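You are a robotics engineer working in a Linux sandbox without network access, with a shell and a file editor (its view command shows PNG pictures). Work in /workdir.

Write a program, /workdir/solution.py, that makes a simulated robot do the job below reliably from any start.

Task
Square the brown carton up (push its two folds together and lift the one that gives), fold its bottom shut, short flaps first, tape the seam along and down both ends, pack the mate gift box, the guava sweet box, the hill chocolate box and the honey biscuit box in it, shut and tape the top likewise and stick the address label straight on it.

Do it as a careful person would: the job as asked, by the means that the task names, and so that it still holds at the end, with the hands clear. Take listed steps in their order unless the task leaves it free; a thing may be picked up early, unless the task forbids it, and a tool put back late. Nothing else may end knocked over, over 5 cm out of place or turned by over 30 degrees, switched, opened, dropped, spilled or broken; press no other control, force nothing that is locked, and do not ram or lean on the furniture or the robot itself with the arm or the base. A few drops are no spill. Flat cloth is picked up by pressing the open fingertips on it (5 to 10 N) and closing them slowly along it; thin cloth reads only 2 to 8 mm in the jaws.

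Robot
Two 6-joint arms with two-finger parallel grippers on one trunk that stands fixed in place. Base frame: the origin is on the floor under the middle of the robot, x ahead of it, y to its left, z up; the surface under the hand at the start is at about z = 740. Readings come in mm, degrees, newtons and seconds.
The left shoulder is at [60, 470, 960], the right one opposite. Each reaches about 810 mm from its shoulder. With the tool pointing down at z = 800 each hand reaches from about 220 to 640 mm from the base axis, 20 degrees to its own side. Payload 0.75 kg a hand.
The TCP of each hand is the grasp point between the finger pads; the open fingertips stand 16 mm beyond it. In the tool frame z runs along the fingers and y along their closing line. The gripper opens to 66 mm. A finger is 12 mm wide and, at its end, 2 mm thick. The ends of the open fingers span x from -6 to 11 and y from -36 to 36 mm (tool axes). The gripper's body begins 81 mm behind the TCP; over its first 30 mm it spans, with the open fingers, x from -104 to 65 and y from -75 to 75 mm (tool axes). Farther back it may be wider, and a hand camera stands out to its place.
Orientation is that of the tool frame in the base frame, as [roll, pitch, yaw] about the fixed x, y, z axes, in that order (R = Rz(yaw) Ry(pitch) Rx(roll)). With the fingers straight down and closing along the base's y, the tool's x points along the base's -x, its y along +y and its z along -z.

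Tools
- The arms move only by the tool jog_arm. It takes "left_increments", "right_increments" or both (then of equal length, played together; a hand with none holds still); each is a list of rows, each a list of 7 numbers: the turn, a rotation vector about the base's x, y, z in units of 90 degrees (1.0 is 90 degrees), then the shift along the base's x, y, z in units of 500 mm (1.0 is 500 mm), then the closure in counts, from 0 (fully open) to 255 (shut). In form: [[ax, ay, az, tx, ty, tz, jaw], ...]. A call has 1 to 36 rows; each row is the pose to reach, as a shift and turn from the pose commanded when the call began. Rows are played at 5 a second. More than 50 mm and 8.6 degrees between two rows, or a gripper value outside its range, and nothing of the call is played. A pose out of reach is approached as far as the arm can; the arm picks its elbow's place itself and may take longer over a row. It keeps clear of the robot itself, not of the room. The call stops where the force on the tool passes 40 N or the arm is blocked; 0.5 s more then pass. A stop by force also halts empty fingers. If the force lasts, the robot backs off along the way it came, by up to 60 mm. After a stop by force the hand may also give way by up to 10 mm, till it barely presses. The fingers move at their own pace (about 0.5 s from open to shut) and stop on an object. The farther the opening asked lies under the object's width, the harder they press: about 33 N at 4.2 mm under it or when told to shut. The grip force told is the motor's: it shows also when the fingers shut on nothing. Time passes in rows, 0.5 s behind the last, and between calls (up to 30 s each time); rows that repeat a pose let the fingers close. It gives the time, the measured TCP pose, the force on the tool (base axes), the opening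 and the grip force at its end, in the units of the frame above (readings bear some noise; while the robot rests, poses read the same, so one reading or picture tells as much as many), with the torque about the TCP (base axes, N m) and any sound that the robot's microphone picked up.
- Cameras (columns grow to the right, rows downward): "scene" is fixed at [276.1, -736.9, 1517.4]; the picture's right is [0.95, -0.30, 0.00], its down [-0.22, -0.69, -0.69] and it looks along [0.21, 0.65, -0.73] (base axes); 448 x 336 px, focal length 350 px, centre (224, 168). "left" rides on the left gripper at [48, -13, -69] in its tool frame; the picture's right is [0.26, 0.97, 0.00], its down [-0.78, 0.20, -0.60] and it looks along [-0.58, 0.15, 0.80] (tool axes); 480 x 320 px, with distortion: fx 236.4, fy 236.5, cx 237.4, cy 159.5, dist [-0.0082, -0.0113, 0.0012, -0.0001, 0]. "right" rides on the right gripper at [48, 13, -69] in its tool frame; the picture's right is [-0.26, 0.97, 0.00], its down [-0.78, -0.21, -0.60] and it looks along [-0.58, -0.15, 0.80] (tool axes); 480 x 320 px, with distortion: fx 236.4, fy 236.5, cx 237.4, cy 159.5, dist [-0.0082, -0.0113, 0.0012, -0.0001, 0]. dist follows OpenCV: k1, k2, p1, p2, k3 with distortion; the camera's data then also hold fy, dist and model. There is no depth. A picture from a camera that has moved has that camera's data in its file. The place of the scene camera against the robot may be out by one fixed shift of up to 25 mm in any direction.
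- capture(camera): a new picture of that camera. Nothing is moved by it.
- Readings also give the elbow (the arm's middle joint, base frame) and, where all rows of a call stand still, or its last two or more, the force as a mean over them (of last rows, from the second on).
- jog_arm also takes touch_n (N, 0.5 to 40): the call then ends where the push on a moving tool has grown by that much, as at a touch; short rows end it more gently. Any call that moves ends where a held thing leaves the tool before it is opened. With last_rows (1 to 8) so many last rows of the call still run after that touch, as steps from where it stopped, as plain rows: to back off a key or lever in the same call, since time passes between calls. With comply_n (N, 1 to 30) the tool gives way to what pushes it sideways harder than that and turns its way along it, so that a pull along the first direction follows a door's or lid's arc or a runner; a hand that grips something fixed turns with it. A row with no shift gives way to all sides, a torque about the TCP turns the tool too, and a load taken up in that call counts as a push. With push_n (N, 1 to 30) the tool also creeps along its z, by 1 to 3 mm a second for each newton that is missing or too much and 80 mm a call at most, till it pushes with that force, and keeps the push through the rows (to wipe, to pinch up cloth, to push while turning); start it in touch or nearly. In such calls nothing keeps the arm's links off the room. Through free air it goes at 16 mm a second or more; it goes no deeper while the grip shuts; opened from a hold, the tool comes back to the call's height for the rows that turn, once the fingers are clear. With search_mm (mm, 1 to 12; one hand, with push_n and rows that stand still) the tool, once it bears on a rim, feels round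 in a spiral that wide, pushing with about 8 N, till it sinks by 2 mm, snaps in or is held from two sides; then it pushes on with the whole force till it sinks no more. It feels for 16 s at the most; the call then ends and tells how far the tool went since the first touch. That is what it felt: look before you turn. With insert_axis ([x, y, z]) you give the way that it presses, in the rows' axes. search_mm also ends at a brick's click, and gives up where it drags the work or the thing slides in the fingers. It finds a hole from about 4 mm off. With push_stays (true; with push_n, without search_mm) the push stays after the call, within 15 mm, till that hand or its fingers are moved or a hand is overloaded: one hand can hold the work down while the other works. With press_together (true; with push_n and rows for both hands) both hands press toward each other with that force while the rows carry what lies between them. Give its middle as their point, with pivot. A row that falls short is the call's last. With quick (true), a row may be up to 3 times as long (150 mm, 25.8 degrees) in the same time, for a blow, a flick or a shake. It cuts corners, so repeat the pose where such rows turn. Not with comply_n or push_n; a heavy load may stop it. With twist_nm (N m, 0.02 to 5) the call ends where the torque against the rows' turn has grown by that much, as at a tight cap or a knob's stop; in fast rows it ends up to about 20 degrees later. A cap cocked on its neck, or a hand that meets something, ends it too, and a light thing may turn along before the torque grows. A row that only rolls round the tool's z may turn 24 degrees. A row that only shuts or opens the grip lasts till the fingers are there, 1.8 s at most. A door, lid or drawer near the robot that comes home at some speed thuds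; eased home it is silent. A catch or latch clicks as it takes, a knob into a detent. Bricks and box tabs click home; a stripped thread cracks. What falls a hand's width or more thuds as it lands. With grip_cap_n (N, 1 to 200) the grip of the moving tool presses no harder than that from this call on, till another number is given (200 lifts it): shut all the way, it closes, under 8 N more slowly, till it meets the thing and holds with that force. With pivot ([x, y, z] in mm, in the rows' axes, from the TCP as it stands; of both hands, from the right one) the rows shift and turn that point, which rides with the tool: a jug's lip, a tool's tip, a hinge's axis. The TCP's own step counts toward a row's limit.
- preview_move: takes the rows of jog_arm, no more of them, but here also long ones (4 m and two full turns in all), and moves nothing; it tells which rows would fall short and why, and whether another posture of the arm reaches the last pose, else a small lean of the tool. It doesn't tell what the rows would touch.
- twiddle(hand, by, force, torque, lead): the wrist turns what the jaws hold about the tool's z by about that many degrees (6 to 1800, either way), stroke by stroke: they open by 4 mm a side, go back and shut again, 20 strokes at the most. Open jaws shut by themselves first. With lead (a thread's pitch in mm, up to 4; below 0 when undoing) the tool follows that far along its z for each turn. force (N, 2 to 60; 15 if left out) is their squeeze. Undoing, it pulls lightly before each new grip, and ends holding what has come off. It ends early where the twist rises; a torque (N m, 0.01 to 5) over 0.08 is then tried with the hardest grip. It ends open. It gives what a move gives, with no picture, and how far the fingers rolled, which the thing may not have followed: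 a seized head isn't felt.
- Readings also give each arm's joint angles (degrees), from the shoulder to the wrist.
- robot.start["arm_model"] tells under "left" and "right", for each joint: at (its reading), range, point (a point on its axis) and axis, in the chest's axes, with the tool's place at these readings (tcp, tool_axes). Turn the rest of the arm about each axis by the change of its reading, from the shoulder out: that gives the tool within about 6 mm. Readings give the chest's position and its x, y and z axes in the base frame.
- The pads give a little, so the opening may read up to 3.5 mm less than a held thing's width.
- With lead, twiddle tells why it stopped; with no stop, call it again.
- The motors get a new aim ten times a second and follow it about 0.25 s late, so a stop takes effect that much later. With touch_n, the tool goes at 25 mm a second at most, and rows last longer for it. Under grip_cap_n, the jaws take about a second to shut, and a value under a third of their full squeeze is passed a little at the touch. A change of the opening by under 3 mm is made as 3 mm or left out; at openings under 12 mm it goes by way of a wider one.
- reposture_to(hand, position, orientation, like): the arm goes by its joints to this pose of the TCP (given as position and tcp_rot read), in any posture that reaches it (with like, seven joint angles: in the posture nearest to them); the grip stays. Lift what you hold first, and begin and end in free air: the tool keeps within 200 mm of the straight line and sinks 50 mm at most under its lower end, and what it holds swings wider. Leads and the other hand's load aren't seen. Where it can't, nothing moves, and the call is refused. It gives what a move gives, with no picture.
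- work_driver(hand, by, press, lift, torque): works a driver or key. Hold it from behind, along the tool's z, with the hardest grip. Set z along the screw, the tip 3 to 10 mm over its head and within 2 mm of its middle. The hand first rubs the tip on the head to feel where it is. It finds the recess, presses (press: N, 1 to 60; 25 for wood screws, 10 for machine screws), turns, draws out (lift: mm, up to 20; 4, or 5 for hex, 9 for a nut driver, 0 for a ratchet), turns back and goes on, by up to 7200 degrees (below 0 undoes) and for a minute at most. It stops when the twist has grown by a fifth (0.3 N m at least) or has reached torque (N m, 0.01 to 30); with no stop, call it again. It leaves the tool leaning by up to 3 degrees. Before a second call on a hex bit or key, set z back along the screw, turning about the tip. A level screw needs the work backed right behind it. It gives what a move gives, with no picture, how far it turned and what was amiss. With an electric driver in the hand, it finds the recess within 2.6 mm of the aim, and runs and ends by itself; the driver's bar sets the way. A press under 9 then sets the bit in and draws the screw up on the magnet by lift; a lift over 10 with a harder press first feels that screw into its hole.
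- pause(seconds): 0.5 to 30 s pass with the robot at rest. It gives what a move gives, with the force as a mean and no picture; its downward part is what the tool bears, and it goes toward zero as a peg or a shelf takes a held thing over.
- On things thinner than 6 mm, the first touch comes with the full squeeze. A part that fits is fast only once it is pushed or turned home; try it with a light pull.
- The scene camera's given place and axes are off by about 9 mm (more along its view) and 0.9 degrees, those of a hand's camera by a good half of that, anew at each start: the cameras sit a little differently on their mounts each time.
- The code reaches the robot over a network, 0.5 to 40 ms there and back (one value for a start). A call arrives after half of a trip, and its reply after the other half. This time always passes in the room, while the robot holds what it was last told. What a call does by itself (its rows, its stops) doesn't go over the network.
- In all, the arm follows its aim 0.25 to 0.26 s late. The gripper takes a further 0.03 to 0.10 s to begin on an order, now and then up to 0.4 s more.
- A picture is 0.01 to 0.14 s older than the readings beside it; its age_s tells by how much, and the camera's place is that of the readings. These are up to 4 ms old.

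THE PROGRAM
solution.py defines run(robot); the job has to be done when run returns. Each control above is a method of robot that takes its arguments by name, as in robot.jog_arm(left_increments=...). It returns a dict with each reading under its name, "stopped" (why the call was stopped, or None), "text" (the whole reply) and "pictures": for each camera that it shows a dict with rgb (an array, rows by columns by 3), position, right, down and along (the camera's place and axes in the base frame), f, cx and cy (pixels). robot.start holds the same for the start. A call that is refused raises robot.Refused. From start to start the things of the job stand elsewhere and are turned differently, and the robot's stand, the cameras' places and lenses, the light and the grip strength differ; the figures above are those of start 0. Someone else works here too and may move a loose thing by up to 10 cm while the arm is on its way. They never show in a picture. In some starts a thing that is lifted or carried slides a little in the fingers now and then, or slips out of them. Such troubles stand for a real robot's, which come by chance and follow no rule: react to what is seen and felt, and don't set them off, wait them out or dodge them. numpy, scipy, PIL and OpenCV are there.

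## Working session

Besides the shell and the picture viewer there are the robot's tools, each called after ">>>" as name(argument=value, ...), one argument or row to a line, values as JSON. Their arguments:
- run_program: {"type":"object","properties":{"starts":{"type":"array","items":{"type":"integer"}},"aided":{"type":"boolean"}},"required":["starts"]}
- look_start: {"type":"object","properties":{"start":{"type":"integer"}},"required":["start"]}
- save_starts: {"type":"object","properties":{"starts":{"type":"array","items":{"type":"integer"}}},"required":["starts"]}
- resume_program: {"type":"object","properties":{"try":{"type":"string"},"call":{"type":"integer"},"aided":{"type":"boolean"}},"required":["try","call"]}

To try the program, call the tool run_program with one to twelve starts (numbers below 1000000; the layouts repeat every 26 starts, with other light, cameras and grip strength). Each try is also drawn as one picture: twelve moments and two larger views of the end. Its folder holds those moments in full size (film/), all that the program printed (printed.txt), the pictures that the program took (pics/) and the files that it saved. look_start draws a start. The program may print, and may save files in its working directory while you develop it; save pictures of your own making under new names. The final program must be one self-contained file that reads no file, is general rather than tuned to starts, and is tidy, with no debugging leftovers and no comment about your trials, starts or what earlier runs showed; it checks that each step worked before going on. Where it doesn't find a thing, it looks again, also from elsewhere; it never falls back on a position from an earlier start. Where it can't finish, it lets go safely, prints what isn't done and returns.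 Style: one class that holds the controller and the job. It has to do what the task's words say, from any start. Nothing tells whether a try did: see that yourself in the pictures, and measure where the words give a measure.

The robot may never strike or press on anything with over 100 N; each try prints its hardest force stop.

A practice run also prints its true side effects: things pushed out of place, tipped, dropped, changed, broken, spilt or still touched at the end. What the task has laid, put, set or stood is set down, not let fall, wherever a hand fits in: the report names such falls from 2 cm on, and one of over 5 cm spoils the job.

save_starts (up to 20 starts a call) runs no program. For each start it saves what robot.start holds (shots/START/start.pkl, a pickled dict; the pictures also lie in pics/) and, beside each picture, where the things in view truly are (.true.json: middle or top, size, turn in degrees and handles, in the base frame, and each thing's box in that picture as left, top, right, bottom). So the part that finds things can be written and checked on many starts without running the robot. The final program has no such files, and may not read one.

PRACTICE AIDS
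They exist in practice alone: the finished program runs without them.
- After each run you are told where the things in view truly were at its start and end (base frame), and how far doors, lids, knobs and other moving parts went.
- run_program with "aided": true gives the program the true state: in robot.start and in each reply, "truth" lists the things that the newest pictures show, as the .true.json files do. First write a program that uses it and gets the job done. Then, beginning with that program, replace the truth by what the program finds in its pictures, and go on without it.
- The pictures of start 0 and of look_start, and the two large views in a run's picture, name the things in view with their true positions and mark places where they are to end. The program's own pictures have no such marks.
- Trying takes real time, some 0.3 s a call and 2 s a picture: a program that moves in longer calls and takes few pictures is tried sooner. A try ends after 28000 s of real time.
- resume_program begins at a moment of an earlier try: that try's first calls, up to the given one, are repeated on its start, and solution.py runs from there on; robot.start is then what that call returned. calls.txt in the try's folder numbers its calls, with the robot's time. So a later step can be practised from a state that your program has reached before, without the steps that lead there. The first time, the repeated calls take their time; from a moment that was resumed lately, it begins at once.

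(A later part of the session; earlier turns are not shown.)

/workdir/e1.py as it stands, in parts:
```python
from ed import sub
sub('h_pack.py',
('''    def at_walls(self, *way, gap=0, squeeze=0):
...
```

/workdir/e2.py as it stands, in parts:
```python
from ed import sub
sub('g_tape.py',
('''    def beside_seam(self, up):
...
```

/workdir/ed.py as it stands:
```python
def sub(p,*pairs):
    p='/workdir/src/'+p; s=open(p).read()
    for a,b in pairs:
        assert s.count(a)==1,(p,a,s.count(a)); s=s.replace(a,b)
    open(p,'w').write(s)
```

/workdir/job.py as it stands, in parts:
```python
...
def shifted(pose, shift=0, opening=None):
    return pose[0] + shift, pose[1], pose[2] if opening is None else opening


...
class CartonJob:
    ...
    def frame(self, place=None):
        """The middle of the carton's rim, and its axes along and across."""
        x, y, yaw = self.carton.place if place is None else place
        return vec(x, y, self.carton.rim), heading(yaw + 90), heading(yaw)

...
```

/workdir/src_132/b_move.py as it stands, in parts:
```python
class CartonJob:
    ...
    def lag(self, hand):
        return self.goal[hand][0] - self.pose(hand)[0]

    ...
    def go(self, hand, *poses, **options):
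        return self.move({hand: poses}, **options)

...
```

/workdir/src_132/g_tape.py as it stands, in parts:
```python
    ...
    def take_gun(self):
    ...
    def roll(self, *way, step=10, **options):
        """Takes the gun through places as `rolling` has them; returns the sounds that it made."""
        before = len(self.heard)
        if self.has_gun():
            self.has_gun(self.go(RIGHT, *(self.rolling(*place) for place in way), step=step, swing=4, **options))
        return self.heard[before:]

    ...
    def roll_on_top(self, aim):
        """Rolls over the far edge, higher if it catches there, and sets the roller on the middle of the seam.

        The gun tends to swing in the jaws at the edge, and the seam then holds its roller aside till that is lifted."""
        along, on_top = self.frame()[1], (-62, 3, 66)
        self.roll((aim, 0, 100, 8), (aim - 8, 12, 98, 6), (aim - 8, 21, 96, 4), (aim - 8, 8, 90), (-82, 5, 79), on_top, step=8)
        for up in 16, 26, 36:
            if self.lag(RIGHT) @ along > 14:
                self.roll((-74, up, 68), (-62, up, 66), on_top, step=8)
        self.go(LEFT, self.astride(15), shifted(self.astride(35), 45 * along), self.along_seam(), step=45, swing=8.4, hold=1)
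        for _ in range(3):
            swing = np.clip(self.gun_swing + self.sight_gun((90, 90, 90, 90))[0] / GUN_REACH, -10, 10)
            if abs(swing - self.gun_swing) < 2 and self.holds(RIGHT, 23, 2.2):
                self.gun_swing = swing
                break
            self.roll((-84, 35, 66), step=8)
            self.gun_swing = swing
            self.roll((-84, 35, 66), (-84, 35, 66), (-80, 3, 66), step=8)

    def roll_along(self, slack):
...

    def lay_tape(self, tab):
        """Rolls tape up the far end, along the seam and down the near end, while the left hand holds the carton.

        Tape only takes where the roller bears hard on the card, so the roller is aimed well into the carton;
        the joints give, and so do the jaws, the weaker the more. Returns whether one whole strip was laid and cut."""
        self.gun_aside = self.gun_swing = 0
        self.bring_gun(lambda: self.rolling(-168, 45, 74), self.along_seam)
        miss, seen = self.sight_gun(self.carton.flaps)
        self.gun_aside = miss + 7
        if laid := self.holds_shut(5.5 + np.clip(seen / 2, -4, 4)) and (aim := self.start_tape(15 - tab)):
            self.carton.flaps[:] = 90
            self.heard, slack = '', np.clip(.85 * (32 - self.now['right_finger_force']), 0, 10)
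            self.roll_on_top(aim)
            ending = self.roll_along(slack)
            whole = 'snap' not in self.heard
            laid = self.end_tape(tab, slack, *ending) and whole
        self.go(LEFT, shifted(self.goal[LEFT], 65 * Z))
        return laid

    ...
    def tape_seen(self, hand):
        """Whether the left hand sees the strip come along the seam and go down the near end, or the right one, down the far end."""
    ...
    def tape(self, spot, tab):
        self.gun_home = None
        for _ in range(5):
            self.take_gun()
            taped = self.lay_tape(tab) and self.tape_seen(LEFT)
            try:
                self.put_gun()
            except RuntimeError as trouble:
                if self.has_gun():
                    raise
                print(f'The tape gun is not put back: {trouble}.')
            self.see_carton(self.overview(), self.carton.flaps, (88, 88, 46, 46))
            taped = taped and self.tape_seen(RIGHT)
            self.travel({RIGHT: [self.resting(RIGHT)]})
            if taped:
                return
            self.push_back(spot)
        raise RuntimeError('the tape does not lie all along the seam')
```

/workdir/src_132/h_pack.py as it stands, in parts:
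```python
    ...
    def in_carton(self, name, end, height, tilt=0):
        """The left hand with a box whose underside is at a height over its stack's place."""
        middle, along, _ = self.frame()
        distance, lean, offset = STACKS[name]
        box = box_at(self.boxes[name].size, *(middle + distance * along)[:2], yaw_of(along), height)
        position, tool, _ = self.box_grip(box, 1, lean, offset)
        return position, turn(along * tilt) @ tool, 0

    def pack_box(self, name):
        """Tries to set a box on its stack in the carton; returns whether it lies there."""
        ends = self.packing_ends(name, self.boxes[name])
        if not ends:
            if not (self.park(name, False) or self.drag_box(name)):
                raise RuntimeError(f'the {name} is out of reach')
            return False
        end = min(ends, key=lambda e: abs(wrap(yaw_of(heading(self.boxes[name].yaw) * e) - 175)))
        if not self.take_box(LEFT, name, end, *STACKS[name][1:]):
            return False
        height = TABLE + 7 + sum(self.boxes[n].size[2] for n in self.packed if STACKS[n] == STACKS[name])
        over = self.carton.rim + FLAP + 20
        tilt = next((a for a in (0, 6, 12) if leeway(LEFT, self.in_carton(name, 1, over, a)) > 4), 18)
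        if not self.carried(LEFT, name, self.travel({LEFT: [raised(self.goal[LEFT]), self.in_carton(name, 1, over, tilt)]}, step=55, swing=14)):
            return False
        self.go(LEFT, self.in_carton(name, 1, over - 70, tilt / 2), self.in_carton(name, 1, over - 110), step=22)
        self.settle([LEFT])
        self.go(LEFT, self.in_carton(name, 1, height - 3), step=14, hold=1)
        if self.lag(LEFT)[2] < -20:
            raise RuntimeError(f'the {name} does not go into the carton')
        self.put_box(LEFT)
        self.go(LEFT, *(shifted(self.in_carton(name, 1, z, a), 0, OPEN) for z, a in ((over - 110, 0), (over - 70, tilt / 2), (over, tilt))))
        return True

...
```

```bash
cd /workdir; cat > e135.py <<'EOF'
from ed import sub
sub('g_tape.py',
('''        """Rolls over the far edge, higher if it catches there, and sets the roller on the middle of the seam.
''','''        """Rolls up till the roller slips over the far edge, and sets it on the middle of the seam.
'''),
('''        along, on_top = self.frame()[1], (-62, 3, 66)
        self.roll((aim, 0, 100, 8), (aim - 8, 12, 98, 6), (aim - 8, 21, 96, 4), (aim - 8, 8, 90), (-82, 5, 79), on_top, step=8)
        for up in 16, 26, 36:
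            if self.lag(RIGHT) @ along > 14:
                self.roll((-74, up, 68), (-62, up, 66), on_top, step=8)
''','''        along, on_top = self.frame()[1], (-42, 3, 62)
        self.roll((aim, 0, 100, 8), (aim - 8, 12, 98, 6), step=8)
        pressed = self.lag(RIGHT) @ along
        self.roll((aim - 8, 21, 96, 4), (aim - 8, 30, 95, 3), step=8)
        if self.lag(RIGHT) @ along > max(pressed - 11, 6):
            self.roll((aim - 8, 38, 95, 3), step=8)
        self.roll((aim - 8, 12, 90), step=8)
        self.roll((-82, 5, 79), (-62, 3, 66), on_top, step=8)
        for up in 16, 26, 36:
            if self.lag(RIGHT) @ along > 14:
                self.roll((-54, up, 68), (-42, up, 66), on_top, step=8)
'''),
('''            self.roll((-84, 35, 66), step=8)
            self.gun_swing = swing
            self.roll((-84, 35, 66), (-84, 35, 66), (-80, 3, 66), step=8)
''','''            self.roll((-66, 35, 62), step=8)
            self.gun_swing = swing
            self.roll((-66, 35, 62), (-66, 35, 62), (-62, 3, 62), step=8)
'''),
('''    def lay_tape(self, tab):
''','''    def lay_tape(self, tab, firmer):
'''),
('''            self.heard, slack = '', np.clip(.85 * (32 - self.now['right_finger_force']), 0, 10)
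''','''            self.heard, slack = '', min(10, firmer + .85 * max(0, 32 - self.now['right_finger_force']))
'''),
('''        self.gun_home = None
        for _ in range(5):
            self.take_gun()
            taped = self.lay_tape(tab) and self.tape_seen(LEFT)
''','''        """Lays strips, each more firmly than the last, till one is seen to lie well."""
        self.gun_home = None
        for firmer in 0, 3, 6, 9, 9:
            self.take_gun()
            taped = self.lay_tape(tab, firmer) and self.tape_seen(LEFT)
'''))
sub('h_pack.py',
('''        self.go(LEFT, self.in_carton(name, 1, height - 3), step=14, hold=1)
        if self.lag(LEFT)[2] < -20:
            raise RuntimeError(f'the {name} does not go into the carton')
''','''        for shift in np.outer((0, 12, -12), self.frame()[1]):
            self.go(LEFT, *(shifted(self.in_carton(name, 1, z), shift) for z in (over - 110, height - 3)), step=14, hold=1)
            if self.lag(LEFT)[2] > -20:
                break
        else:
            raise RuntimeError(f'the {name} does not go into the carton')
'''))
EOF
PYTHONPATH=. python e135.py; sh build.sh; diff job.py job_132.py; sed -n 85,124p src/b_move.py; grep -n "def shifted" -A4 job.py; python -c "import job"
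```

```text
1704c1704
<         """Rolls up till the roller slips over the far edge, and sets it on the middle of the seam.
---
>         """Rolls over the far edge, higher if it catches there, and sets the roller on the middle of the seam.
1707,1714c1707,1708
<         along, on_top = self.frame()[1], (-42, 3, 62)
<         self.roll((aim, 0, 100, 8), (aim - 8, 12, 98, 6), step=8)
<         pressed = self.lag(RIGHT) @ along
<         self.roll((aim - 8, 21, 96, 4), (aim - 8, 30, 95, 3), step=8)
<         if self.lag(RIGHT) @ along > max(pressed - 11, 6):
<             self.roll((aim - 8, 38, 95, 3), step=8)
<         self.roll((aim - 8, 12, 90), step=8)
<         self.roll((-82, 5, 79), (-62, 3, 66), on_top, step=8)
---
>         along, on_top = self.frame()[1], (-62, 3, 66)
>         self.roll((aim, 0, 100, 8), (aim - 8, 12, 98, 6), (aim - 8, 21, 96, 4), (aim - 8, 8, 90), (-82, 5, 79), on_top, step=8)
1717c1711
<                 self.roll((-54, up, 68), (-42, up, 66), on_top, step=8)
---
>                 self.roll((-74, up, 68), (-62, up, 66), on_top, step=8)
1724c1718
<             self.roll((-66, 35, 62), step=8)
---
>             self.roll((-84, 35, 66), step=8)
1726c1720
<             self.roll((-66, 35, 62), (-66, 35, 62), (-62, 3, 62), step=8)
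---
>             self.roll((-84, 35, 66), (-84, 35, 66), (-80, 3, 66), step=8)
1752c1746
<     def lay_tape(self, tab, firmer):
---
>     def lay_tape(self, tab):
1763c1757
<             self.heard, slack = '', min(10, firmer + .85 * max(0, 32 - self.now['right_finger_force']))
---
>             self.heard, slack = '', np.clip(.85 * (32 - self.now['right_finger_force']), 0, 10)
1797d1790
<         """Lays strips, each more firmly than the last, till one is seen to lie well."""
1799c1792
<         for firmer in 0, 3, 6, 9, 9:
---
>         for _ in range(5):
1801c1794
<             taped = self.lay_tape(tab, firmer) and self.tape_seen(LEFT)
---
>             taped = self.lay_tape(tab) and self.tape_seen(LEFT)
1892,1896c1885,1886
<         for shift in np.outer((0, 12, -12), self.frame()[1]):
<             self.go(LEFT, *(shifted(self.in_carton(name, 1, z), shift) for z in (over - 110, height - 3)), step=14, hold=1)
<             if self.lag(LEFT)[2] > -20:
<                 break
<         else:
---
>         self.go(LEFT, self.in_carton(name, 1, height - 3), step=14, hold=1)
>         if self.lag(LEFT)[2] < -20:
                                                    np.clip(255 * (1 - r[h][2] / OPEN), 0, 255)].tolist()
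                                              for r in part[1:37]] for h in queue[0]}
            self.now = self.robot.jog_arm(**increments, **options)
            self.heard += ' '.join(re.findall('heard:.*', self.now['text']))
            short = re.search(r'out of reach.*?row (\d+).*short by ([\d.]+) mm', self.now['text'])
            why = self.now['stopped'] or short and float(short.group(2)) > 14 and short.group(0)
            if not why:
                k = int(short.group(1)) if short else 36
                self.command = self.command | part[:k + 1][-1]
                self.unsure.update(rows if short else ())
                queue = queue[done[k]:] if len(done) > k else []
                continue
            number = re.search(r'row (\d+)', why)
            k = int(np.clip(int(number.group(1)) if number else 1, 1, len(done)))
            self.owed = {h: queue[0].get(h, self.command[h]) for h in HANDS if h not in rows}
            self.command = self.command | part[k]
            for hand in HANDS:
                self.command[hand] = shifted(self.unsagged(hand), 0, self.command[hand][2])
                self.unsure.add(hand)
            if 'held thing' in why and not any(len(self.load[h]) for h in HANDS):
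                queue = queue[done[k - 1] + 1:] or queue[-1:]
                continue
            for hand in rows:
                self.take_up(hand, self.command[hand])
            return 'touch' if 'as was asked' in why else 'slip' if 'held thing' in why else 'jam'
        return None

    def move(self, ways, step=30, swing=7, hold=0, **options):
        """Takes the hands in straight lines, and together, through their lists of poses."""
        rows, last = {h: [] for h in ways}, dict(self.aim)
        for poses in zip(*ways.values()):
            aims = {h: self.corrected(h, (p[0] + self.lead[h][0], self.lead[h][1] @ p[1], p[2]), -1)
                    for h, p in zip(ways, poses)}
            count = max(1, int(np.ceil(max(steps(last[h], aims[h], step, swing) for h in ways))))
            for h in ways:
                rows[h] += [between(last[h], aims[h], (k + 1) / count) for k in range(count)]
            last = aims
        self.goal.update({h: way[-1] for h, way in ways.items()})
        return self.send({h: r + r[-1:] * hold for h, r in rows.items()}, **options)

113:def shifted(pose, shift=0, opening=None):
114-    return pose[0] + shift, pose[1], pose[2] if opening is None else opening
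115-
116-
117-def backed(pose, distance, opening=None):
```

```bash
cd /workdir; cp job.py job_135.py; cp job.py solution.py; cp -r src src_135; python -m pyflakes solution.py 2>/dev/null; grep -n "open(\|import " solution.py
```

```text
6:import contextlib
7:import itertools
8:import re
9:from types import SimpleNamespace
11:import cv2
12:import numpy as np
13:from scipy.spatial.transform import Rotation
```

>>> run_program(
  starts=[123,124,125,126,127,128,129,130,131,132,133,134],
)

```text
start 123: the program ran to its end; ended at 713 s after 428 calls; force stops 0; side effects: none; picture: runs/135_start123/film.png
truly, at the start (base frame, mm): brown carton middle [408.0, -221.0, 742.0], turned -66.0 degrees; mate gift box middle [266.0, 100.0, 760.0], turned 93.0 degrees; brown carton inside top [367.0, -240.0, 828.0], turned -66.0 degrees; guava sweet box middle [317.0, -18.0, 757.0], turned 32.0 degrees; hill chocolate box middle [373.0, 202.0, 753.0], turned 66.0 degrees; honey biscuit box middle [446.0, -3.0, 760.0], turned -9.0 degrees; address label middle [594.0, -27.0, 815.0], turned -120.0 degrees; brown carton back wall middle [478.0, -376.0, 752.0], turned to 178.0 degrees (shut 90.0, open 0.0); brown carton back bottom flap middle [392.0, -415.0, 752.0], turned to 0.0 degrees (shut 90.0, open 0.0); brown carton back top flap middle [563.0, -337.0, 752.0], turned to 0.0 degrees (shut 90.0, open 0.0); red tape gun middle [467.0, -589.0, 769.0], turned 25.0 degrees; brown carton front bottom flap middle [323.0, -260.0, 742.0], turned to 0.0 degrees (shut 90.0, open 0.0); brown carton left wall middle [394.0, -189.0, 749.0], turned to 2.0 degrees (shut 90.0, open 0.0); brown carton left bottom flap middle [312.0, -226.0, 749.0], turned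 to 0.0 degrees (shut 90.0, open 0.0); brown carton front top flap middle [494.0, -183.0, 742.0], turned to 0.0 degrees (shut 90.0, open 0.0); brown carton left top flap middle [476.0, -152.0, 749.0], turned to 0.0 degrees (shut 90.0, open 0.0)
truly, at the end (base frame, mm): brown carton middle [407.0, -40.0, 792.0], turned -21.0 degrees; address label middle [594.0, -27.0, 815.0], turned -120.0 degrees; brown carton back top flap middle [365.0, -163.0, 843.0], turned to 90.3 degrees (shut 90.0, open 0.0)
truly, parts that move: brown carton back wall turns from 90 (shut) to 0 (open) degrees: 178 at the start, 45 to 178 on the way, 91.6 at the end; brown carton back bottom flap turns from 90 (shut) to 0 (open) degrees: 0 at the start, -3.8 to 90.3 on the way, 90 at the end; brown carton back top flap turns from 90 (shut) to 0 (open) degrees: 0 at the start, -1.4 to 90.3 on the way, 90.3 at the end; brown carton front bottom flap turns from 90 (shut) to 0 (open) degrees: 0 at the start, -3.7 to 90.3 on the way, 90 at the end; brown carton left wall turns from 90 (shut) to 0 (open) degrees: 2 at the start, 2 to 135 on the way, 88.4 at the end; brown carton left bottom flap turns from 90 (shut) to 0 (open) degrees: 0 at the start, 0 to 102.4 on the way, 89.7 at the end; brown carton front top flap turns from 90 (shut) to 0 (open) degrees: 0 at the start, -0.4 to 90.3 on the way, 90.2 at the end; brown carton left top flap turns from 90 (shut) to 0 (open) degrees: 0 at the start, 0 to 101.7 on the way, 90 at the end
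Stopped: the tape does not lie all along the seam. Not done: tape the top, stick the label on.

start 124: the program ran to its end; ended at 562 s after 340 calls; force stops 0; side effects: none; picture: runs/135_start124/film.png
truly, at the start (base frame, mm): mate gift box middle [349.0, 78.0, 760.0], turned 10.0 degrees; brown carton inside top [385.0, -126.0, 828.0], turned -112.0 degrees; guava sweet box middle [326.0, 238.0, 757.0], turned -137.0 degrees; hill chocolate box middle [516.0, 47.0, 753.0], turned 19.0 degrees; honey biscuit box middle [458.0, 236.0, 760.0], turned -9.0 degrees; address label middle [629.0, 136.0, 815.0], turned -98.0 degrees; brown carton left bottom flap middle [356.0, -76.0, 749.0], turned to 0.0 degrees (shut 90.0, open 0.0); brown carton front bottom flap middle [339.0, -107.0, 742.0], turned to 0.0 degrees (shut 90.0, open 0.0); brown carton left wall middle [439.0, -110.0, 749.0], turned to 2.0 degrees (shut 90.0, open 0.0); brown carton back bottom flap middle [276.0, -265.0, 752.0], turned to 0.0 degrees (shut 90.0, open 0.0); brown carton back wall middle [363.0, -300.0, 752.0], turned to 178.0 degrees (shut 90.0, open 0.0); brown carton left top flap middle [523.0, -143.0, 749.0], turned to 0.0 degrees (shut 90.0, open 0.0); brown carton right bottom flap middle [267.0, -299.0, 745.0], turned to -0.0 degrees (shut 90.0, open 0.0); brown carton front top flap middle [513.0, -177.0, 742.0], turned to 0.0 degrees (shut 90.0, open 0.0); brown carton right wall middle [350.0, -333.0, 745.0], turned to 2.0 degrees (shut 90.0, open 0.0); brown carton back top flap middle [450.0, -335.0, 752.0], turned to 0.0 degrees (shut 90.0, open 0.0)
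truly, at the end (base frame, mm): brown carton middle [415.0, -3.0, 792.0], turned -20.0 degrees; address label middle [402.0, -41.0, 846.0], turned -111.0 degrees; brown carton back top flap middle [376.0, -128.0, 843.0], turned to 90.2 degrees (shut 90.0, open 0.0); brown carton back wall middle [361.0, -169.0, 792.0], turned to 92.0 degrees (shut 90.0, open 0.0); brown carton front top flap middle [400.0, -44.0, 843.0], turned to 90.2 degrees (shut 90.0, open 0.0); brown carton right top flap middle [462.0, -114.0, 839.0], turned to 90.0 degrees (shut 90.0, open 0.0); brown carton left top flap middle [314.0, -58.0, 839.0], turned to 89.9 degrees (shut 90.0, open 0.0); brown carton left wall middle [273.0, -45.0, 792.0], turned to 88.0 degrees (shut 90.0, open 0.0); red tape gun middle [475.0, -510.0, 769.0], turned 6.0 degrees; brown carton right wall middle [503.0, -127.0, 792.0], turned to 88.0 degrees (shut 90.0, open 0.0)
truly, parts that move: brown carton left bottom flap turns from 90 (shut) to 0 (open) degrees: 0 at the start, -0.1 to 100 on the way, 89.7 at the end; brown carton front bottom flap turns from 90 (shut) to 0 (open) degrees: 0 at the start, -6.7 to 90.3 on the way, 90 at the end; brown carton left wall turns from 90 (shut) to 0 (open) degrees: 2 at the start, 2 to 135 on the way, 88 at the end; brown carton back bottom flap turns from 90 (shut) to 0 (open) degrees: 0 at the start, -5.7 to 90.3 on the way, 90 at the end; brown carton back wall turns from 90 (shut) to 0 (open) degrees: 178 at the start, 45 to 178 on the way, 92 at the end; brown carton left top flap turns from 90 (shut) to 0 (open) degrees: 0 at the start, 0 to 101.2 on the way, 89.9 at the end; brown carton right bottom flap turns from 90 (shut) to 0 (open) degrees: -0 at the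 start, -0 to 109.5 on the way, 89.7 at the end; brown carton front top flap turns from 90 (shut) to 0 (open) degrees: 0 at the start, -0.2 to 90.3 on the way, 90.2 at the end
The carton is packed, taped and labelled.

start 125: the program ran to its end; ended at 562 s after 357 calls; force stops 0; side effects: none; picture: runs/135_start125/film.png
truly, at the start (base frame, mm): brown carton middle [349.0, -123.0, 742.0], turned -89.0 degrees; mate gift box middle [322.0, 70.0, 760.0], turned -12.0 degrees; brown carton inside top [304.0, -123.0, 828.0], turned -89.0 degrees; guava sweet box middle [327.0, 191.0, 757.0], turned 104.0 degrees; hill chocolate box middle [450.0, 109.0, 753.0], turned -105.0 degrees; honey biscuit box middle [475.0, 276.0, 760.0], turned -139.0 degrees; address label middle [623.0, 36.0, 815.0], turned -91.0 degrees; brown carton left wall middle [348.0, -88.0, 749.0], turned to 2.0 degrees (shut 90.0, open 0.0); brown carton left bottom flap middle [258.0, -89.0, 749.0], turned to 0.0 degrees (shut 90.0, open 0.0); brown carton front bottom flap middle [255.0, -124.0, 742.0], turned to 0.0 degrees (shut 90.0, open 0.0); brown carton left top flap middle [438.0, -86.0, 749.0], turned to 0.0 degrees (shut 90.0, open 0.0); brown carton front top flap middle [443.0, -121.0, 742.0], turned to 0.0 degrees (shut 90.0, open 0.0); brown carton back wall middle [351.0, -293.0, 752.0], turned to 178.0 degrees (shut 90.0, open 0.0); brown carton back bottom flap middle [258.0, -294.0, 752.0], turned to 0.0 degrees (shut 90.0, open 0.0); brown carton back top flap middle [445.0, -291.0, 752.0], turned to 0.0 degrees (shut 90.0, open 0.0); brown carton right wall middle [352.0, -328.0, 745.0], turned to 2.0 degrees (shut 90.0, open 0.0)
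truly, at the end (base frame, mm): brown carton middle [407.0, -9.0, 792.0], turned -22.0 degrees; address label middle [395.0, -42.0, 845.0], turned -113.0 degrees; brown carton back top flap middle [363.0, -132.0, 843.0], turned to 90.2 degrees (shut 90.0, open 0.0); brown carton back wall middle [347.0, -172.0, 792.0], turned to 92.1 degrees (shut 90.0, open 0.0); brown carton front top flap middle [390.0, -49.0, 843.0], turned to 90.2 degrees (shut 90.0, open 0.0); brown carton left top flap middle [304.0, -59.0, 839.0], turned to 90.0 degrees (shut 90.0, open 0.0); brown carton right top flap middle [449.0, -121.0, 839.0], turned to 90.0 degrees (shut 90.0, open 0.0); brown carton left wall middle [264.0, -45.0, 792.0], turned to 87.9 degrees (shut 90.0, open 0.0); red tape gun middle [500.0, -479.0, 769.0], turned 21.0 degrees; brown carton right wall middle [490.0, -136.0, 792.0], turned to 87.9 degrees (shut 90.0, open 0.0)
truly, parts that move: brown carton left wall turns from 90 (shut) to 0 (open) degrees: 2 at the start, 2 to 135 on the way, 87.9 at the end; brown carton left bottom flap turns from 90 (shut) to 0 (open) degrees: 0 at the start, 0 to 107.9 on the way, 89.7 at the end; brown carton front bottom flap turns from 90 (shut) to 0 (open) degrees: 0 at the start, -2.9 to 90.3 on the way, 90 at the end; brown carton left top flap turns from 90 (shut) to 0 (open) degrees: 0 at the start, -1.3 to 101.5 on the way, 90 at the end; brown carton front top flap turns from 90 (shut) to 0 (open) degrees: 0 at the start, -0.3 to 90.3 on the way, 90.2 at the end; brown carton back wall turns from 90 (shut) to 0 (open) degrees: 178 at the start, 45 to 178 on the way, 92.1 at the end; brown carton back bottom flap turns from 90 (shut) to 0 (open) degrees: 0 at the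 start, -2.3 to 90.3 on the way, 90 at the end; brown carton back top flap turns from 90 (shut) to 0 (open) degrees: 0 at the start, -1.4 to 90.3 on the way, 90.2 at the end
The carton is packed, taped and labelled.

start 126: the program ran to its end; ended at 566 s after 354 calls; force stops 0; side effects: none; picture: runs/135_start126/film.png
truly, at the start (base frame, mm): brown carton middle [324.0, -202.0, 742.0], turned -82.0 degrees; mate gift box middle [280.0, 26.0, 760.0], turned -13.0 degrees; guava sweet box middle [253.0, 120.0, 757.0], turned -9.0 degrees; hill chocolate box middle [419.0, 56.0, 753.0], turned -17.0 degrees; honey biscuit box middle [412.0, 209.0, 760.0], turned -40.0 degrees; address label middle [551.0, 63.0, 815.0], turned -118.0 degrees; brown carton back top flap middle [441.0, -357.0, 752.0], turned to 0.0 degrees (shut 90.0, open 0.0); brown carton back wall middle [348.0, -371.0, 752.0], turned to 178.0 degrees (shut 90.0, open 0.0); brown carton front top flap middle [417.0, -189.0, 742.0], turned to 0.0 degrees (shut 90.0, open 0.0); brown carton left top flap middle [408.0, -155.0, 749.0], turned to 0.0 degrees (shut 90.0, open 0.0); leaflet middle [724.0, -285.0, 873.0], turned -90.0 degrees; red tape gun middle [439.0, -550.0, 769.0], turned 19.0 degrees; brown carton left wall middle [319.0, -168.0, 749.0], turned to 2.0 degrees (shut 90.0, open 0.0); brown carton back bottom flap middle [255.0, -384.0, 752.0], turned to 0.0 degrees (shut 90.0, open 0.0); brown carton left bottom flap middle [230.0, -180.0, 749.0], turned to 0.0 degrees (shut 90.0, open 0.0); label feeder middle [574.0, 50.0, 777.0], turned -118.0 degrees
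truly, at the end (base frame, mm): brown carton middle [409.0, -5.0, 792.0], turned -20.0 degrees; address label middle [403.0, -39.0, 845.0], turned -110.0 degrees; brown carton back top flap middle [369.0, -129.0, 843.0], turned to 90.2 degrees (shut 90.0, open 0.0); brown carton back wall middle [354.0, -170.0, 792.0], turned to 92.3 degrees (shut 90.0, open 0.0); brown carton front top flap middle [394.0, -45.0, 843.0], turned to 90.2 degrees (shut 90.0, open 0.0); brown carton right top flap middle [455.0, -116.0, 839.0], turned to 90.0 degrees (shut 90.0, open 0.0); brown carton left top flap middle [308.0, -59.0, 839.0], turned to 90.0 degrees (shut 90.0, open 0.0); brown carton left wall middle [267.0, -45.0, 792.0], turned to 87.7 degrees (shut 90.0, open 0.0); brown carton right wall middle [496.0, -130.0, 792.0], turned to 87.7 degrees (shut 90.0, open 0.0); red tape gun middle [444.0, -551.0, 769.0], turned 20.0 degrees
truly, parts that move: brown carton back top flap turns from 90 (shut) to 0 (open) degrees: 0 at the start, -10 to 90.3 on the way, 90.2 at the end; brown carton back wall turns from 90 (shut) to 0 (open) degrees: 178 at the start, 45 to 178 on the way, 92.3 at the end; brown carton front top flap turns from 90 (shut) to 0 (open) degrees: 0 at the start, -0.6 to 90.3 on the way, 90.2 at the end; brown carton left top flap turns from 90 (shut) to 0 (open) degrees: 0 at the start, -0.4 to 101.1 on the way, 90 at the end; brown carton left wall turns from 90 (shut) to 0 (open) degrees: 2 at the start, 2 to 135 on the way, 87.7 at the end; brown carton back bottom flap turns from 90 (shut) to 0 (open) degrees: 0 at the start, -4.4 to 90.3 on the way, 90 at the end; brown carton left bottom flap turns from 90 (shut) to 0 (open) degrees: 0 at the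 start, -0.4 to 101.2 on the way, 89.7 at the end; brown carton front bottom flap turns from 90 (shut) to 0 (open) degrees: 0 at the start, -4.7 to 90.3 on the way, 90.1 at the end
The carton is packed, taped and labelled.

start 127: the program ran to its end; ended at 538 s after 334 calls; force stops 0; side effects: none; picture: runs/135_start127/film.png
truly, at the start (base frame, mm): mate gift box middle [299.0, 113.0, 760.0], turned 177.0 degrees; brown carton inside top [242.0, -75.0, 828.0], turned -85.0 degrees; guava sweet box middle [255.0, 266.0, 757.0], turned 22.0 degrees; hill chocolate box middle [423.0, 95.0, 753.0], turned -1.0 degrees; honey biscuit box middle [455.0, 224.0, 760.0], turned -26.0 degrees; address label middle [614.0, 117.0, 815.0], turned -106.0 degrees; brown carton left wall middle [283.0, -36.0, 749.0], turned to 2.0 degrees (shut 90.0, open 0.0); brown carton left top flap middle [373.0, -29.0, 749.0], turned to 0.0 degrees (shut 90.0, open 0.0); brown carton left bottom flap middle [194.0, -44.0, 749.0], turned to 0.0 degrees (shut 90.0, open 0.0); brown carton front bottom flap middle [193.0, -79.0, 742.0], turned to 0.0 degrees (shut 90.0, open 0.0); brown carton front top flap middle [380.0, -63.0, 742.0], turned to 0.0 degrees (shut 90.0, open 0.0); label feeder middle [639.0, 110.0, 777.0], turned -106.0 degrees; brown carton back wall middle [300.0, -240.0, 752.0], turned to 178.0 degrees (shut 90.0, open 0.0); brown carton back bottom flap middle [207.0, -248.0, 752.0], turned to 0.0 degrees (shut 90.0, open 0.0); brown carton back top flap middle [394.0, -233.0, 752.0], turned to 0.0 degrees (shut 90.0, open 0.0)
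truly, at the end (base frame, mm): brown carton middle [407.0, -9.0, 792.0], turned -23.0 degrees; address label middle [400.0, -47.0, 845.0], turned -114.0 degrees; brown carton back top flap middle [362.0, -132.0, 843.0], turned to 90.2 degrees (shut 90.0, open 0.0); brown carton back wall middle [345.0, -171.0, 792.0], turned to 92.3 degrees (shut 90.0, open 0.0); brown carton front top flap middle [390.0, -49.0, 843.0], turned to 90.3 degrees (shut 90.0, open 0.0); brown carton left top flap middle [304.0, -58.0, 839.0], turned to 90.0 degrees (shut 90.0, open 0.0); brown carton right top flap middle [448.0, -123.0, 839.0], turned to 90.0 degrees (shut 90.0, open 0.0); brown carton left wall middle [264.0, -42.0, 792.0], turned to 87.7 degrees (shut 90.0, open 0.0); red tape gun middle [448.0, -528.0, 769.0], turned 6.0 degrees; brown carton right wall middle [488.0, -138.0, 792.0], turned to 87.7 degrees (shut 90.0, open 0.0)
truly, parts that move: brown carton left wall turns from 90 (shut) to 0 (open) degrees: 2 at the start, 2 to 135 on the way, 87.7 at the end; brown carton left top flap turns from 90 (shut) to 0 (open) degrees: 0 at the start, -2.1 to 101 on the way, 90 at the end; brown carton left bottom flap turns from 90 (shut) to 0 (open) degrees: 0 at the start, -0.8 to 104.6 on the way, 89.7 at the end; brown carton front bottom flap turns from 90 (shut) to 0 (open) degrees: 0 at the start, -3.8 to 90.2 on the way, 90.1 at the end; brown carton front top flap turns from 90 (shut) to 0 (open) degrees: 0 at the start, 0 to 90.3 on the way, 90.3 at the end; brown carton back wall turns from 90 (shut) to 0 (open) degrees: 178 at the start, 45 to 178 on the way, 92.3 at the end; brown carton back bottom flap turns from 90 (shut) to 0 (open) degrees: 0 at the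 start, -3.7 to 90.3 on the way, 90 at the end; brown carton back top flap turns from 90 (shut) to 0 (open) degrees: 0 at the start, -3.5 to 90.3 on the way, 90.2 at the end
The carton is packed, taped and labelled.

start 128: the program ran to its end; ended at 561 s after 353 calls; force stops 0; side effects: none; picture: runs/135_start128/film.png
truly, at the start (base frame, mm): brown carton middle [335.0, -102.0, 742.0], turned -87.0 degrees; mate gift box middle [271.0, 113.0, 760.0], turned 0.0 degrees; brown carton inside top [290.0, -104.0, 828.0], turned -87.0 degrees; guava sweet box middle [335.0, 355.0, 757.0], turned -62.0 degrees; hill chocolate box middle [397.0, 147.0, 753.0], turned -112.0 degrees; honey biscuit box middle [459.0, 270.0, 760.0], turned 76.0 degrees; address label middle [607.0, 130.0, 815.0], turned -91.0 degrees; brown carton left bottom flap middle [243.0, -71.0, 749.0], turned to 0.0 degrees (shut 90.0, open 0.0); brown carton left wall middle [333.0, -67.0, 749.0], turned to 2.0 degrees (shut 90.0, open 0.0); brown carton front bottom flap middle [241.0, -106.0, 742.0], turned to 0.0 degrees (shut 90.0, open 0.0); brown carton left top flap middle [423.0, -62.0, 749.0], turned to 0.0 degrees (shut 90.0, open 0.0); brown carton front top flap middle [429.0, -97.0, 742.0], turned to 0.0 degrees (shut 90.0, open 0.0); brown carton back bottom flap middle [250.0, -276.0, 752.0], turned to 0.0 degrees (shut 90.0, open 0.0); brown carton back wall middle [343.0, -271.0, 752.0], turned to 178.0 degrees (shut 90.0, open 0.0); brown carton back top flap middle [437.0, -267.0, 752.0], turned to 0.0 degrees (shut 90.0, open 0.0)
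truly, at the end (base frame, mm): brown carton middle [424.0, -4.0, 792.0], turned -22.0 degrees; address label middle [412.0, -42.0, 845.0], turned -111.0 degrees; brown carton back top flap middle [382.0, -127.0, 843.0], turned to 90.2 degrees (shut 90.0, open 0.0); brown carton back wall middle [366.0, -167.0, 792.0], turned to 92.2 degrees (shut 90.0, open 0.0); brown carton left top flap middle [323.0, -55.0, 839.0], turned to 90.0 degrees (shut 90.0, open 0.0); brown carton front top flap middle [409.0, -44.0, 843.0], turned to 90.3 degrees (shut 90.0, open 0.0); brown carton right top flap middle [468.0, -116.0, 839.0], turned to 90.0 degrees (shut 90.0, open 0.0); brown carton left wall middle [282.0, -41.0, 792.0], turned to 87.8 degrees (shut 90.0, open 0.0); brown carton right wall middle [509.0, -130.0, 792.0], turned to 87.8 degrees (shut 90.0, open 0.0); red tape gun middle [484.0, -539.0, 769.0], turned 2.0 degrees
truly, parts that move: brown carton left bottom flap turns from 90 (shut) to 0 (open) degrees: 0 at the start, 0 to 101.1 on the way, 89.7 at the end; brown carton left wall turns from 90 (shut) to 0 (open) degrees: 2 at the start, 2 to 135 on the way, 87.8 at the end; brown carton front bottom flap turns from 90 (shut) to 0 (open) degrees: 0 at the start, -3.9 to 90.3 on the way, 90 at the end; brown carton left top flap turns from 90 (shut) to 0 (open) degrees: 0 at the start, -0.3 to 102 on the way, 90 at the end; brown carton front top flap turns from 90 (shut) to 0 (open) degrees: 0 at the start, -0.3 to 90.3 on the way, 90.3 at the end; brown carton back bottom flap turns from 90 (shut) to 0 (open) degrees: 0 at the start, -4 to 90.3 on the way, 90 at the end; brown carton back wall turns from 90 (shut) to 0 (open) degrees: 178 at the start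, 45 to 178 on the way, 92.2 at the end; brown carton back top flap turns from 90 (shut) to 0 (open) degrees: 0 at the start, -0.9 to 90.3 on the way, 90.2 at the end
The carton is packed, taped and labelled.

start 129: the program ran to its end; ended at 587 s after 361 calls; force stops 0; side effects: none; picture: runs/135_start129/film.png
truly, at the start (base frame, mm): brown carton middle [339.0, -183.0, 742.0], turned -90.0 degrees; mate gift box middle [279.0, 33.0, 760.0], turned -12.0 degrees; brown carton inside top [294.0, -183.0, 828.0], turned -90.0 degrees; guava sweet box middle [408.0, 66.0, 757.0], turned 112.0 degrees; hill chocolate box middle [534.0, -31.0, 753.0], turned 22.0 degrees; honey biscuit box middle [425.0, 214.0, 760.0], turned 172.0 degrees; address label middle [538.0, 149.0, 815.0], turned -76.0 degrees; brown carton left wall middle [339.0, -148.0, 749.0], turned to 2.0 degrees (shut 90.0, open 0.0); brown carton left bottom flap middle [249.0, -148.0, 749.0], turned to 0.0 degrees (shut 90.0, open 0.0); brown carton front bottom flap middle [245.0, -184.0, 742.0], turned to 0.0 degrees (shut 90.0, open 0.0); brown carton left top flap middle [429.0, -147.0, 749.0], turned to 0.0 degrees (shut 90.0, open 0.0); brown carton front top flap middle [433.0, -182.0, 742.0], turned to 0.0 degrees (shut 90.0, open 0.0); brown carton back wall middle [340.0, -353.0, 752.0], turned to 178.0 degrees (shut 90.0, open 0.0); brown carton back bottom flap middle [247.0, -353.0, 752.0], turned to 0.0 degrees (shut 90.0, open 0.0); brown carton back top flap middle [434.0, -352.0, 752.0], turned to 0.0 degrees (shut 90.0, open 0.0); label feeder middle [564.0, 156.0, 777.0], turned -76.0 degrees
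truly, at the end (base frame, mm): brown carton middle [415.0, 1.0, 792.0], turned -23.0 degrees; address label middle [408.0, -30.0, 845.0], turned -115.0 degrees; brown carton back top flap middle [370.0, -121.0, 843.0], turned to 90.2 degrees (shut 90.0, open 0.0); brown carton back wall middle [354.0, -161.0, 792.0], turned to 92.2 degrees (shut 90.0, open 0.0); brown carton front top flap middle [398.0, -38.0, 843.0], turned to 90.1 degrees (shut 90.0, open 0.0); brown carton left top flap middle [312.0, -48.0, 839.0], turned to 89.9 degrees (shut 90.0, open 0.0); brown carton right top flap middle [456.0, -111.0, 839.0], turned to 89.9 degrees (shut 90.0, open 0.0); brown carton left wall middle [272.0, -33.0, 792.0], turned to 87.8 degrees (shut 90.0, open 0.0); brown carton right wall middle [497.0, -127.0, 792.0], turned to 87.8 degrees (shut 90.0, open 0.0); label feeder middle [564.0, 155.0, 777.0], turned -75.0 degrees
truly, parts that move: brown carton left wall turns from 90 (shut) to 0 (open) degrees: 2 at the start, 2 to 135 on the way, 87.8 at the end; brown carton left bottom flap turns from 90 (shut) to 0 (open) degrees: 0 at the start, 0 to 102.3 on the way, 89.7 at the end; brown carton front bottom flap turns from 90 (shut) to 0 (open) degrees: 0 at the start, -5.8 to 90.3 on the way, 90.1 at the end; brown carton left top flap turns from 90 (shut) to 0 (open) degrees: 0 at the start, 0 to 102.1 on the way, 89.9 at the end; brown carton front top flap turns from 90 (shut) to 0 (open) degrees: 0 at the start, -0.3 to 90.1 on the way, 90.1 at the end; brown carton back wall turns from 90 (shut) to 0 (open) degrees: 178 at the start, 45 to 178 on the way, 92.2 at the end; brown carton back bottom flap turns from 90 (shut) to 0 (open) degrees: 0 at the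 start, -5.5 to 90.3 on the way, 90 at the end; brown carton back top flap turns from 90 (shut) to 0 (open) degrees: 0 at the start, -1.1 to 90.3 on the way, 90.2 at the end
The carton is packed, taped and labelled.

start 130: the program ran to its end; ended at 564 s after 351 calls; force stops 1, the hardest at 46 N; side effects: none; picture: runs/135_start130/film.png
truly, at the start (base frame, mm): brown carton middle [420.0, -165.0, 742.0], turned -90.0 degrees; mate gift box middle [330.0, 25.0, 760.0], turned 0.0 degrees; brown carton inside top [375.0, -165.0, 828.0], turned -90.0 degrees; guava sweet box middle [326.0, 167.0, 757.0], turned 131.0 degrees; hill chocolate box middle [481.0, 93.0, 753.0], turned -162.0 degrees; honey biscuit box middle [497.0, 194.0, 760.0], turned -89.0 degrees; address label middle [590.0, 80.0, 815.0], turned -90.0 degrees; brown carton left bottom flap middle [330.0, -130.0, 749.0], turned to 0.0 degrees (shut 90.0, open 0.0); brown carton front bottom flap middle [326.0, -165.0, 742.0], turned to 0.0 degrees (shut 90.0, open 0.0); brown carton left wall middle [420.0, -130.0, 749.0], turned to 2.0 degrees (shut 90.0, open 0.0); brown carton back bottom flap middle [326.0, -335.0, 752.0], turned to 0.0 degrees (shut 90.0, open 0.0); brown carton back wall middle [420.0, -335.0, 752.0], turned to 178.0 degrees (shut 90.0, open 0.0); brown carton left top flap middle [510.0, -130.0, 749.0], turned to 0.0 degrees (shut 90.0, open 0.0); brown carton front top flap middle [514.0, -165.0, 742.0], turned to 0.0 degrees (shut 90.0, open 0.0); brown carton back top flap middle [514.0, -335.0, 752.0], turned to 0.0 degrees (shut 90.0, open 0.0); label feeder middle [616.0, 80.0, 777.0], turned -90.0 degrees
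truly, at the end (base frame, mm): brown carton middle [446.0, -10.0, 792.0], turned -23.0 degrees; address label middle [427.0, -48.0, 846.0], turned -112.0 degrees; brown carton back top flap middle [399.0, -132.0, 843.0], turned to 90.2 degrees (shut 90.0, open 0.0); brown carton back wall middle [383.0, -172.0, 792.0], turned to 91.4 degrees (shut 90.0, open 0.0); brown carton left top flap middle [342.0, -60.0, 839.0], turned to 89.9 degrees (shut 90.0, open 0.0); brown carton right top flap middle [486.0, -122.0, 839.0], turned to 89.9 degrees (shut 90.0, open 0.0); brown carton front top flap middle [429.0, -50.0, 843.0], turned to 90.0 degrees (shut 90.0, open 0.0); brown carton left wall middle [302.0, -44.0, 792.0], turned to 88.6 degrees (shut 90.0, open 0.0); brown carton right wall middle [527.0, -138.0, 792.0], turned to 88.6 degrees (shut 90.0, open 0.0)
truly, parts that move: brown carton left bottom flap turns from 90 (shut) to 0 (open) degrees: 0 at the start, -0.3 to 99.3 on the way, 89.7 at the end; brown carton front bottom flap turns from 90 (shut) to 0 (open) degrees: 0 at the start, -3.6 to 90.3 on the way, 90 at the end; brown carton left wall turns from 90 (shut) to 0 (open) degrees: 2 at the start, 2 to 135 on the way, 88.6 at the end; brown carton back bottom flap turns from 90 (shut) to 0 (open) degrees: 0 at the start, -3.1 to 90.3 on the way, 90 at the end; brown carton back wall turns from 90 (shut) to 0 (open) degrees: 178 at the start, 45 to 178 on the way, 91.4 at the end; brown carton left top flap turns from 90 (shut) to 0 (open) degrees: 0 at the start, 0 to 101.4 on the way, 89.9 at the end; brown carton front top flap turns from 90 (shut) to 0 (open) degrees: 0 at the start, -0.6 to 90 on the way, 90 at the end; brown carton back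 top flap turns from 90 (shut) to 0 (open) degrees: 0 at the start, -0.8 to 90.3 on the way, 90.2 at the end
The carton is packed, taped and labelled.

start 131: the program ran to its end; ended at 646 s after 401 calls; force stops 0; side effects: none; picture: runs/135_start131/film.png
truly, at the start (base frame, mm): brown carton middle [329.0, -183.0, 742.0], turned -99.0 degrees; mate gift box middle [477.0, 21.0, 760.0], turned -14.0 degrees; brown carton inside top [284.0, -176.0, 828.0], turned -99.0 degrees; guava sweet box middle [274.0, 159.0, 757.0], turned 28.0 degrees; hill chocolate box middle [513.0, 188.0, 753.0], turned 13.0 degrees; honey biscuit box middle [391.0, 173.0, 760.0], turned -62.0 degrees; address label middle [603.0, 21.0, 815.0], turned -103.0 degrees; brown carton left wall middle [334.0, -148.0, 749.0], turned to 2.0 degrees (shut 90.0, open 0.0); brown carton left top flap middle [423.0, -162.0, 749.0], turned to 0.0 degrees (shut 90.0, open 0.0); brown carton front top flap middle [421.0, -197.0, 742.0], turned to 0.0 degrees (shut 90.0, open 0.0); brown carton back wall middle [303.0, -351.0, 752.0], turned to 178.0 degrees (shut 90.0, open 0.0); brown carton back top flap middle [396.0, -365.0, 752.0], turned to 0.0 degrees (shut 90.0, open 0.0); brown carton left bottom flap middle [245.0, -134.0, 749.0], turned to 0.0 degrees (shut 90.0, open 0.0); brown carton front bottom flap middle [236.0, -168.0, 742.0], turned to 0.0 degrees (shut 90.0, open 0.0); brown carton back bottom flap middle [210.0, -336.0, 752.0], turned to 0.0 degrees (shut 90.0, open 0.0); label feeder middle [628.0, 15.0, 777.0], turned -103.0 degrees
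truly, at the end (base frame, mm): brown carton middle [425.0, -5.0, 792.0], turned -23.0 degrees; address label middle [412.0, -46.0, 845.0], turned -113.0 degrees; brown carton back top flap middle [381.0, -128.0, 843.0], turned to 90.2 degrees (shut 90.0, open 0.0); brown carton back wall middle [364.0, -168.0, 792.0], turned to 92.2 degrees (shut 90.0, open 0.0); brown carton front top flap middle [409.0, -45.0, 843.0], turned to 90.2 degrees (shut 90.0, open 0.0); brown carton left top flap middle [323.0, -55.0, 839.0], turned to 89.9 degrees (shut 90.0, open 0.0); brown carton right top flap middle [467.0, -118.0, 839.0], turned to 89.9 degrees (shut 90.0, open 0.0); brown carton left wall middle [282.0, -40.0, 792.0], turned to 87.8 degrees (shut 90.0, open 0.0); brown carton right wall middle [507.0, -133.0, 792.0], turned to 87.8 degrees (shut 90.0, open 0.0)
truly, parts that move: brown carton left wall turns from 90 (shut) to 0 (open) degrees: 2 at the start, 2 to 135 on the way, 87.8 at the end; brown carton left top flap turns from 90 (shut) to 0 (open) degrees: 0 at the start, -1.6 to 101.5 on the way, 89.9 at the end; brown carton front top flap turns from 90 (shut) to 0 (open) degrees: 0 at the start, -0.6 to 90.3 on the way, 90.2 at the end; brown carton back wall turns from 90 (shut) to 0 (open) degrees: 178 at the start, 45 to 178 on the way, 92.2 at the end; brown carton back top flap turns from 90 (shut) to 0 (open) degrees: 0 at the start, -1.4 to 90.3 on the way, 90.2 at the end; brown carton left bottom flap turns from 90 (shut) to 0 (open) degrees: 0 at the start, -0.3 to 108.7 on the way, 89.7 at the end; brown carton front bottom flap turns from 90 (shut) to 0 (open) degrees: 0 at the start, -5.2 to 90.2 on the way, 90 at the end; brown carton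 back bottom flap turns from 90 (shut) to 0 (open) degrees: 0 at the start, -4.7 to 90.1 on the way, 90 at the end
The carton is packed, taped and labelled.

start 132: the program ran to its end; ended at 585 s after 358 calls; force stops 0; side effects: none; picture: runs/135_start132/film.png
truly, at the start (base frame, mm): mate gift box middle [314.0, 30.0, 760.0], turned -4.0 degrees; brown carton inside top [326.0, -228.0, 828.0], turned -58.0 degrees; guava sweet box middle [356.0, 133.0, 757.0], turned -132.0 degrees; hill chocolate box middle [485.0, 151.0, 753.0], turned 78.0 degrees; honey biscuit box middle [498.0, -6.0, 760.0], turned 7.0 degrees; address label middle [615.0, -40.0, 815.0], turned -74.0 degrees; brown carton left wall middle [345.0, -175.0, 749.0], turned to 2.0 degrees (shut 90.0, open 0.0); brown carton left bottom flap middle [269.0, -223.0, 749.0], turned to 0.0 degrees (shut 90.0, open 0.0); brown carton front bottom flap middle [284.0, -255.0, 742.0], turned to 0.0 degrees (shut 90.0, open 0.0); brown carton left top flap middle [421.0, -127.0, 749.0], turned to 0.0 degrees (shut 90.0, open 0.0); brown carton front top flap middle [443.0, -155.0, 742.0], turned to 0.0 degrees (shut 90.0, open 0.0); brown carton back wall middle [454.0, -349.0, 752.0], turned to 178.0 degrees (shut 90.0, open 0.0); brown carton back bottom flap middle [374.0, -398.0, 752.0], turned to 0.0 degrees (shut 90.0, open 0.0); brown carton back top flap middle [533.0, -299.0, 752.0], turned to 0.0 degrees (shut 90.0, open 0.0); label feeder middle [640.0, -33.0, 777.0], turned -74.0 degrees
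truly, at the end (base frame, mm): brown carton middle [426.0, -5.0, 792.0], turned -23.0 degrees; address label middle [413.0, -41.0, 845.0], turned -113.0 degrees; brown carton back top flap middle [382.0, -127.0, 843.0], turned to 90.2 degrees (shut 90.0, open 0.0); brown carton back wall middle [365.0, -167.0, 792.0], turned to 92.2 degrees (shut 90.0, open 0.0); brown carton front top flap middle [409.0, -44.0, 843.0], turned to 90.2 degrees (shut 90.0, open 0.0); brown carton left top flap middle [324.0, -54.0, 839.0], turned to 89.9 degrees (shut 90.0, open 0.0); brown carton right top flap middle [468.0, -118.0, 839.0], turned to 89.9 degrees (shut 90.0, open 0.0); brown carton left wall middle [283.0, -39.0, 792.0], turned to 87.8 degrees (shut 90.0, open 0.0); brown carton right wall middle [508.0, -133.0, 792.0], turned to 87.8 degrees (shut 90.0, open 0.0)
truly, parts that move: brown carton left wall turns from 90 (shut) to 0 (open) degrees: 2 at the start, 2 to 135 on the way, 87.8 at the end; brown carton left bottom flap turns from 90 (shut) to 0 (open) degrees: 0 at the start, -0.1 to 103 on the way, 89.7 at the end; brown carton front bottom flap turns from 90 (shut) to 0 (open) degrees: 0 at the start, -5.3 to 90.3 on the way, 90 at the end; brown carton left top flap turns from 90 (shut) to 0 (open) degrees: 0 at the start, -0.8 to 101 on the way, 89.9 at the end; brown carton front top flap turns from 90 (shut) to 0 (open) degrees: 0 at the start, -0.7 to 90.2 on the way, 90.2 at the end; brown carton back wall turns from 90 (shut) to 0 (open) degrees: 178 at the start, 45 to 178 on the way, 92.2 at the end; brown carton back bottom flap turns from 90 (shut) to 0 (open) degrees: 0 at the start, -4.6 to 90.3 on the way, 90 at the end; brown carton back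 top flap turns from 90 (shut) to 0 (open) degrees: 0 at the start, -0.3 to 90.3 on the way, 90.2 at the end
The carton is packed, taped and labelled.

start 133: the program ran to its end; ended at 590 s after 375 calls; force stops 0; side effects: none; picture: runs/135_start133/film.png
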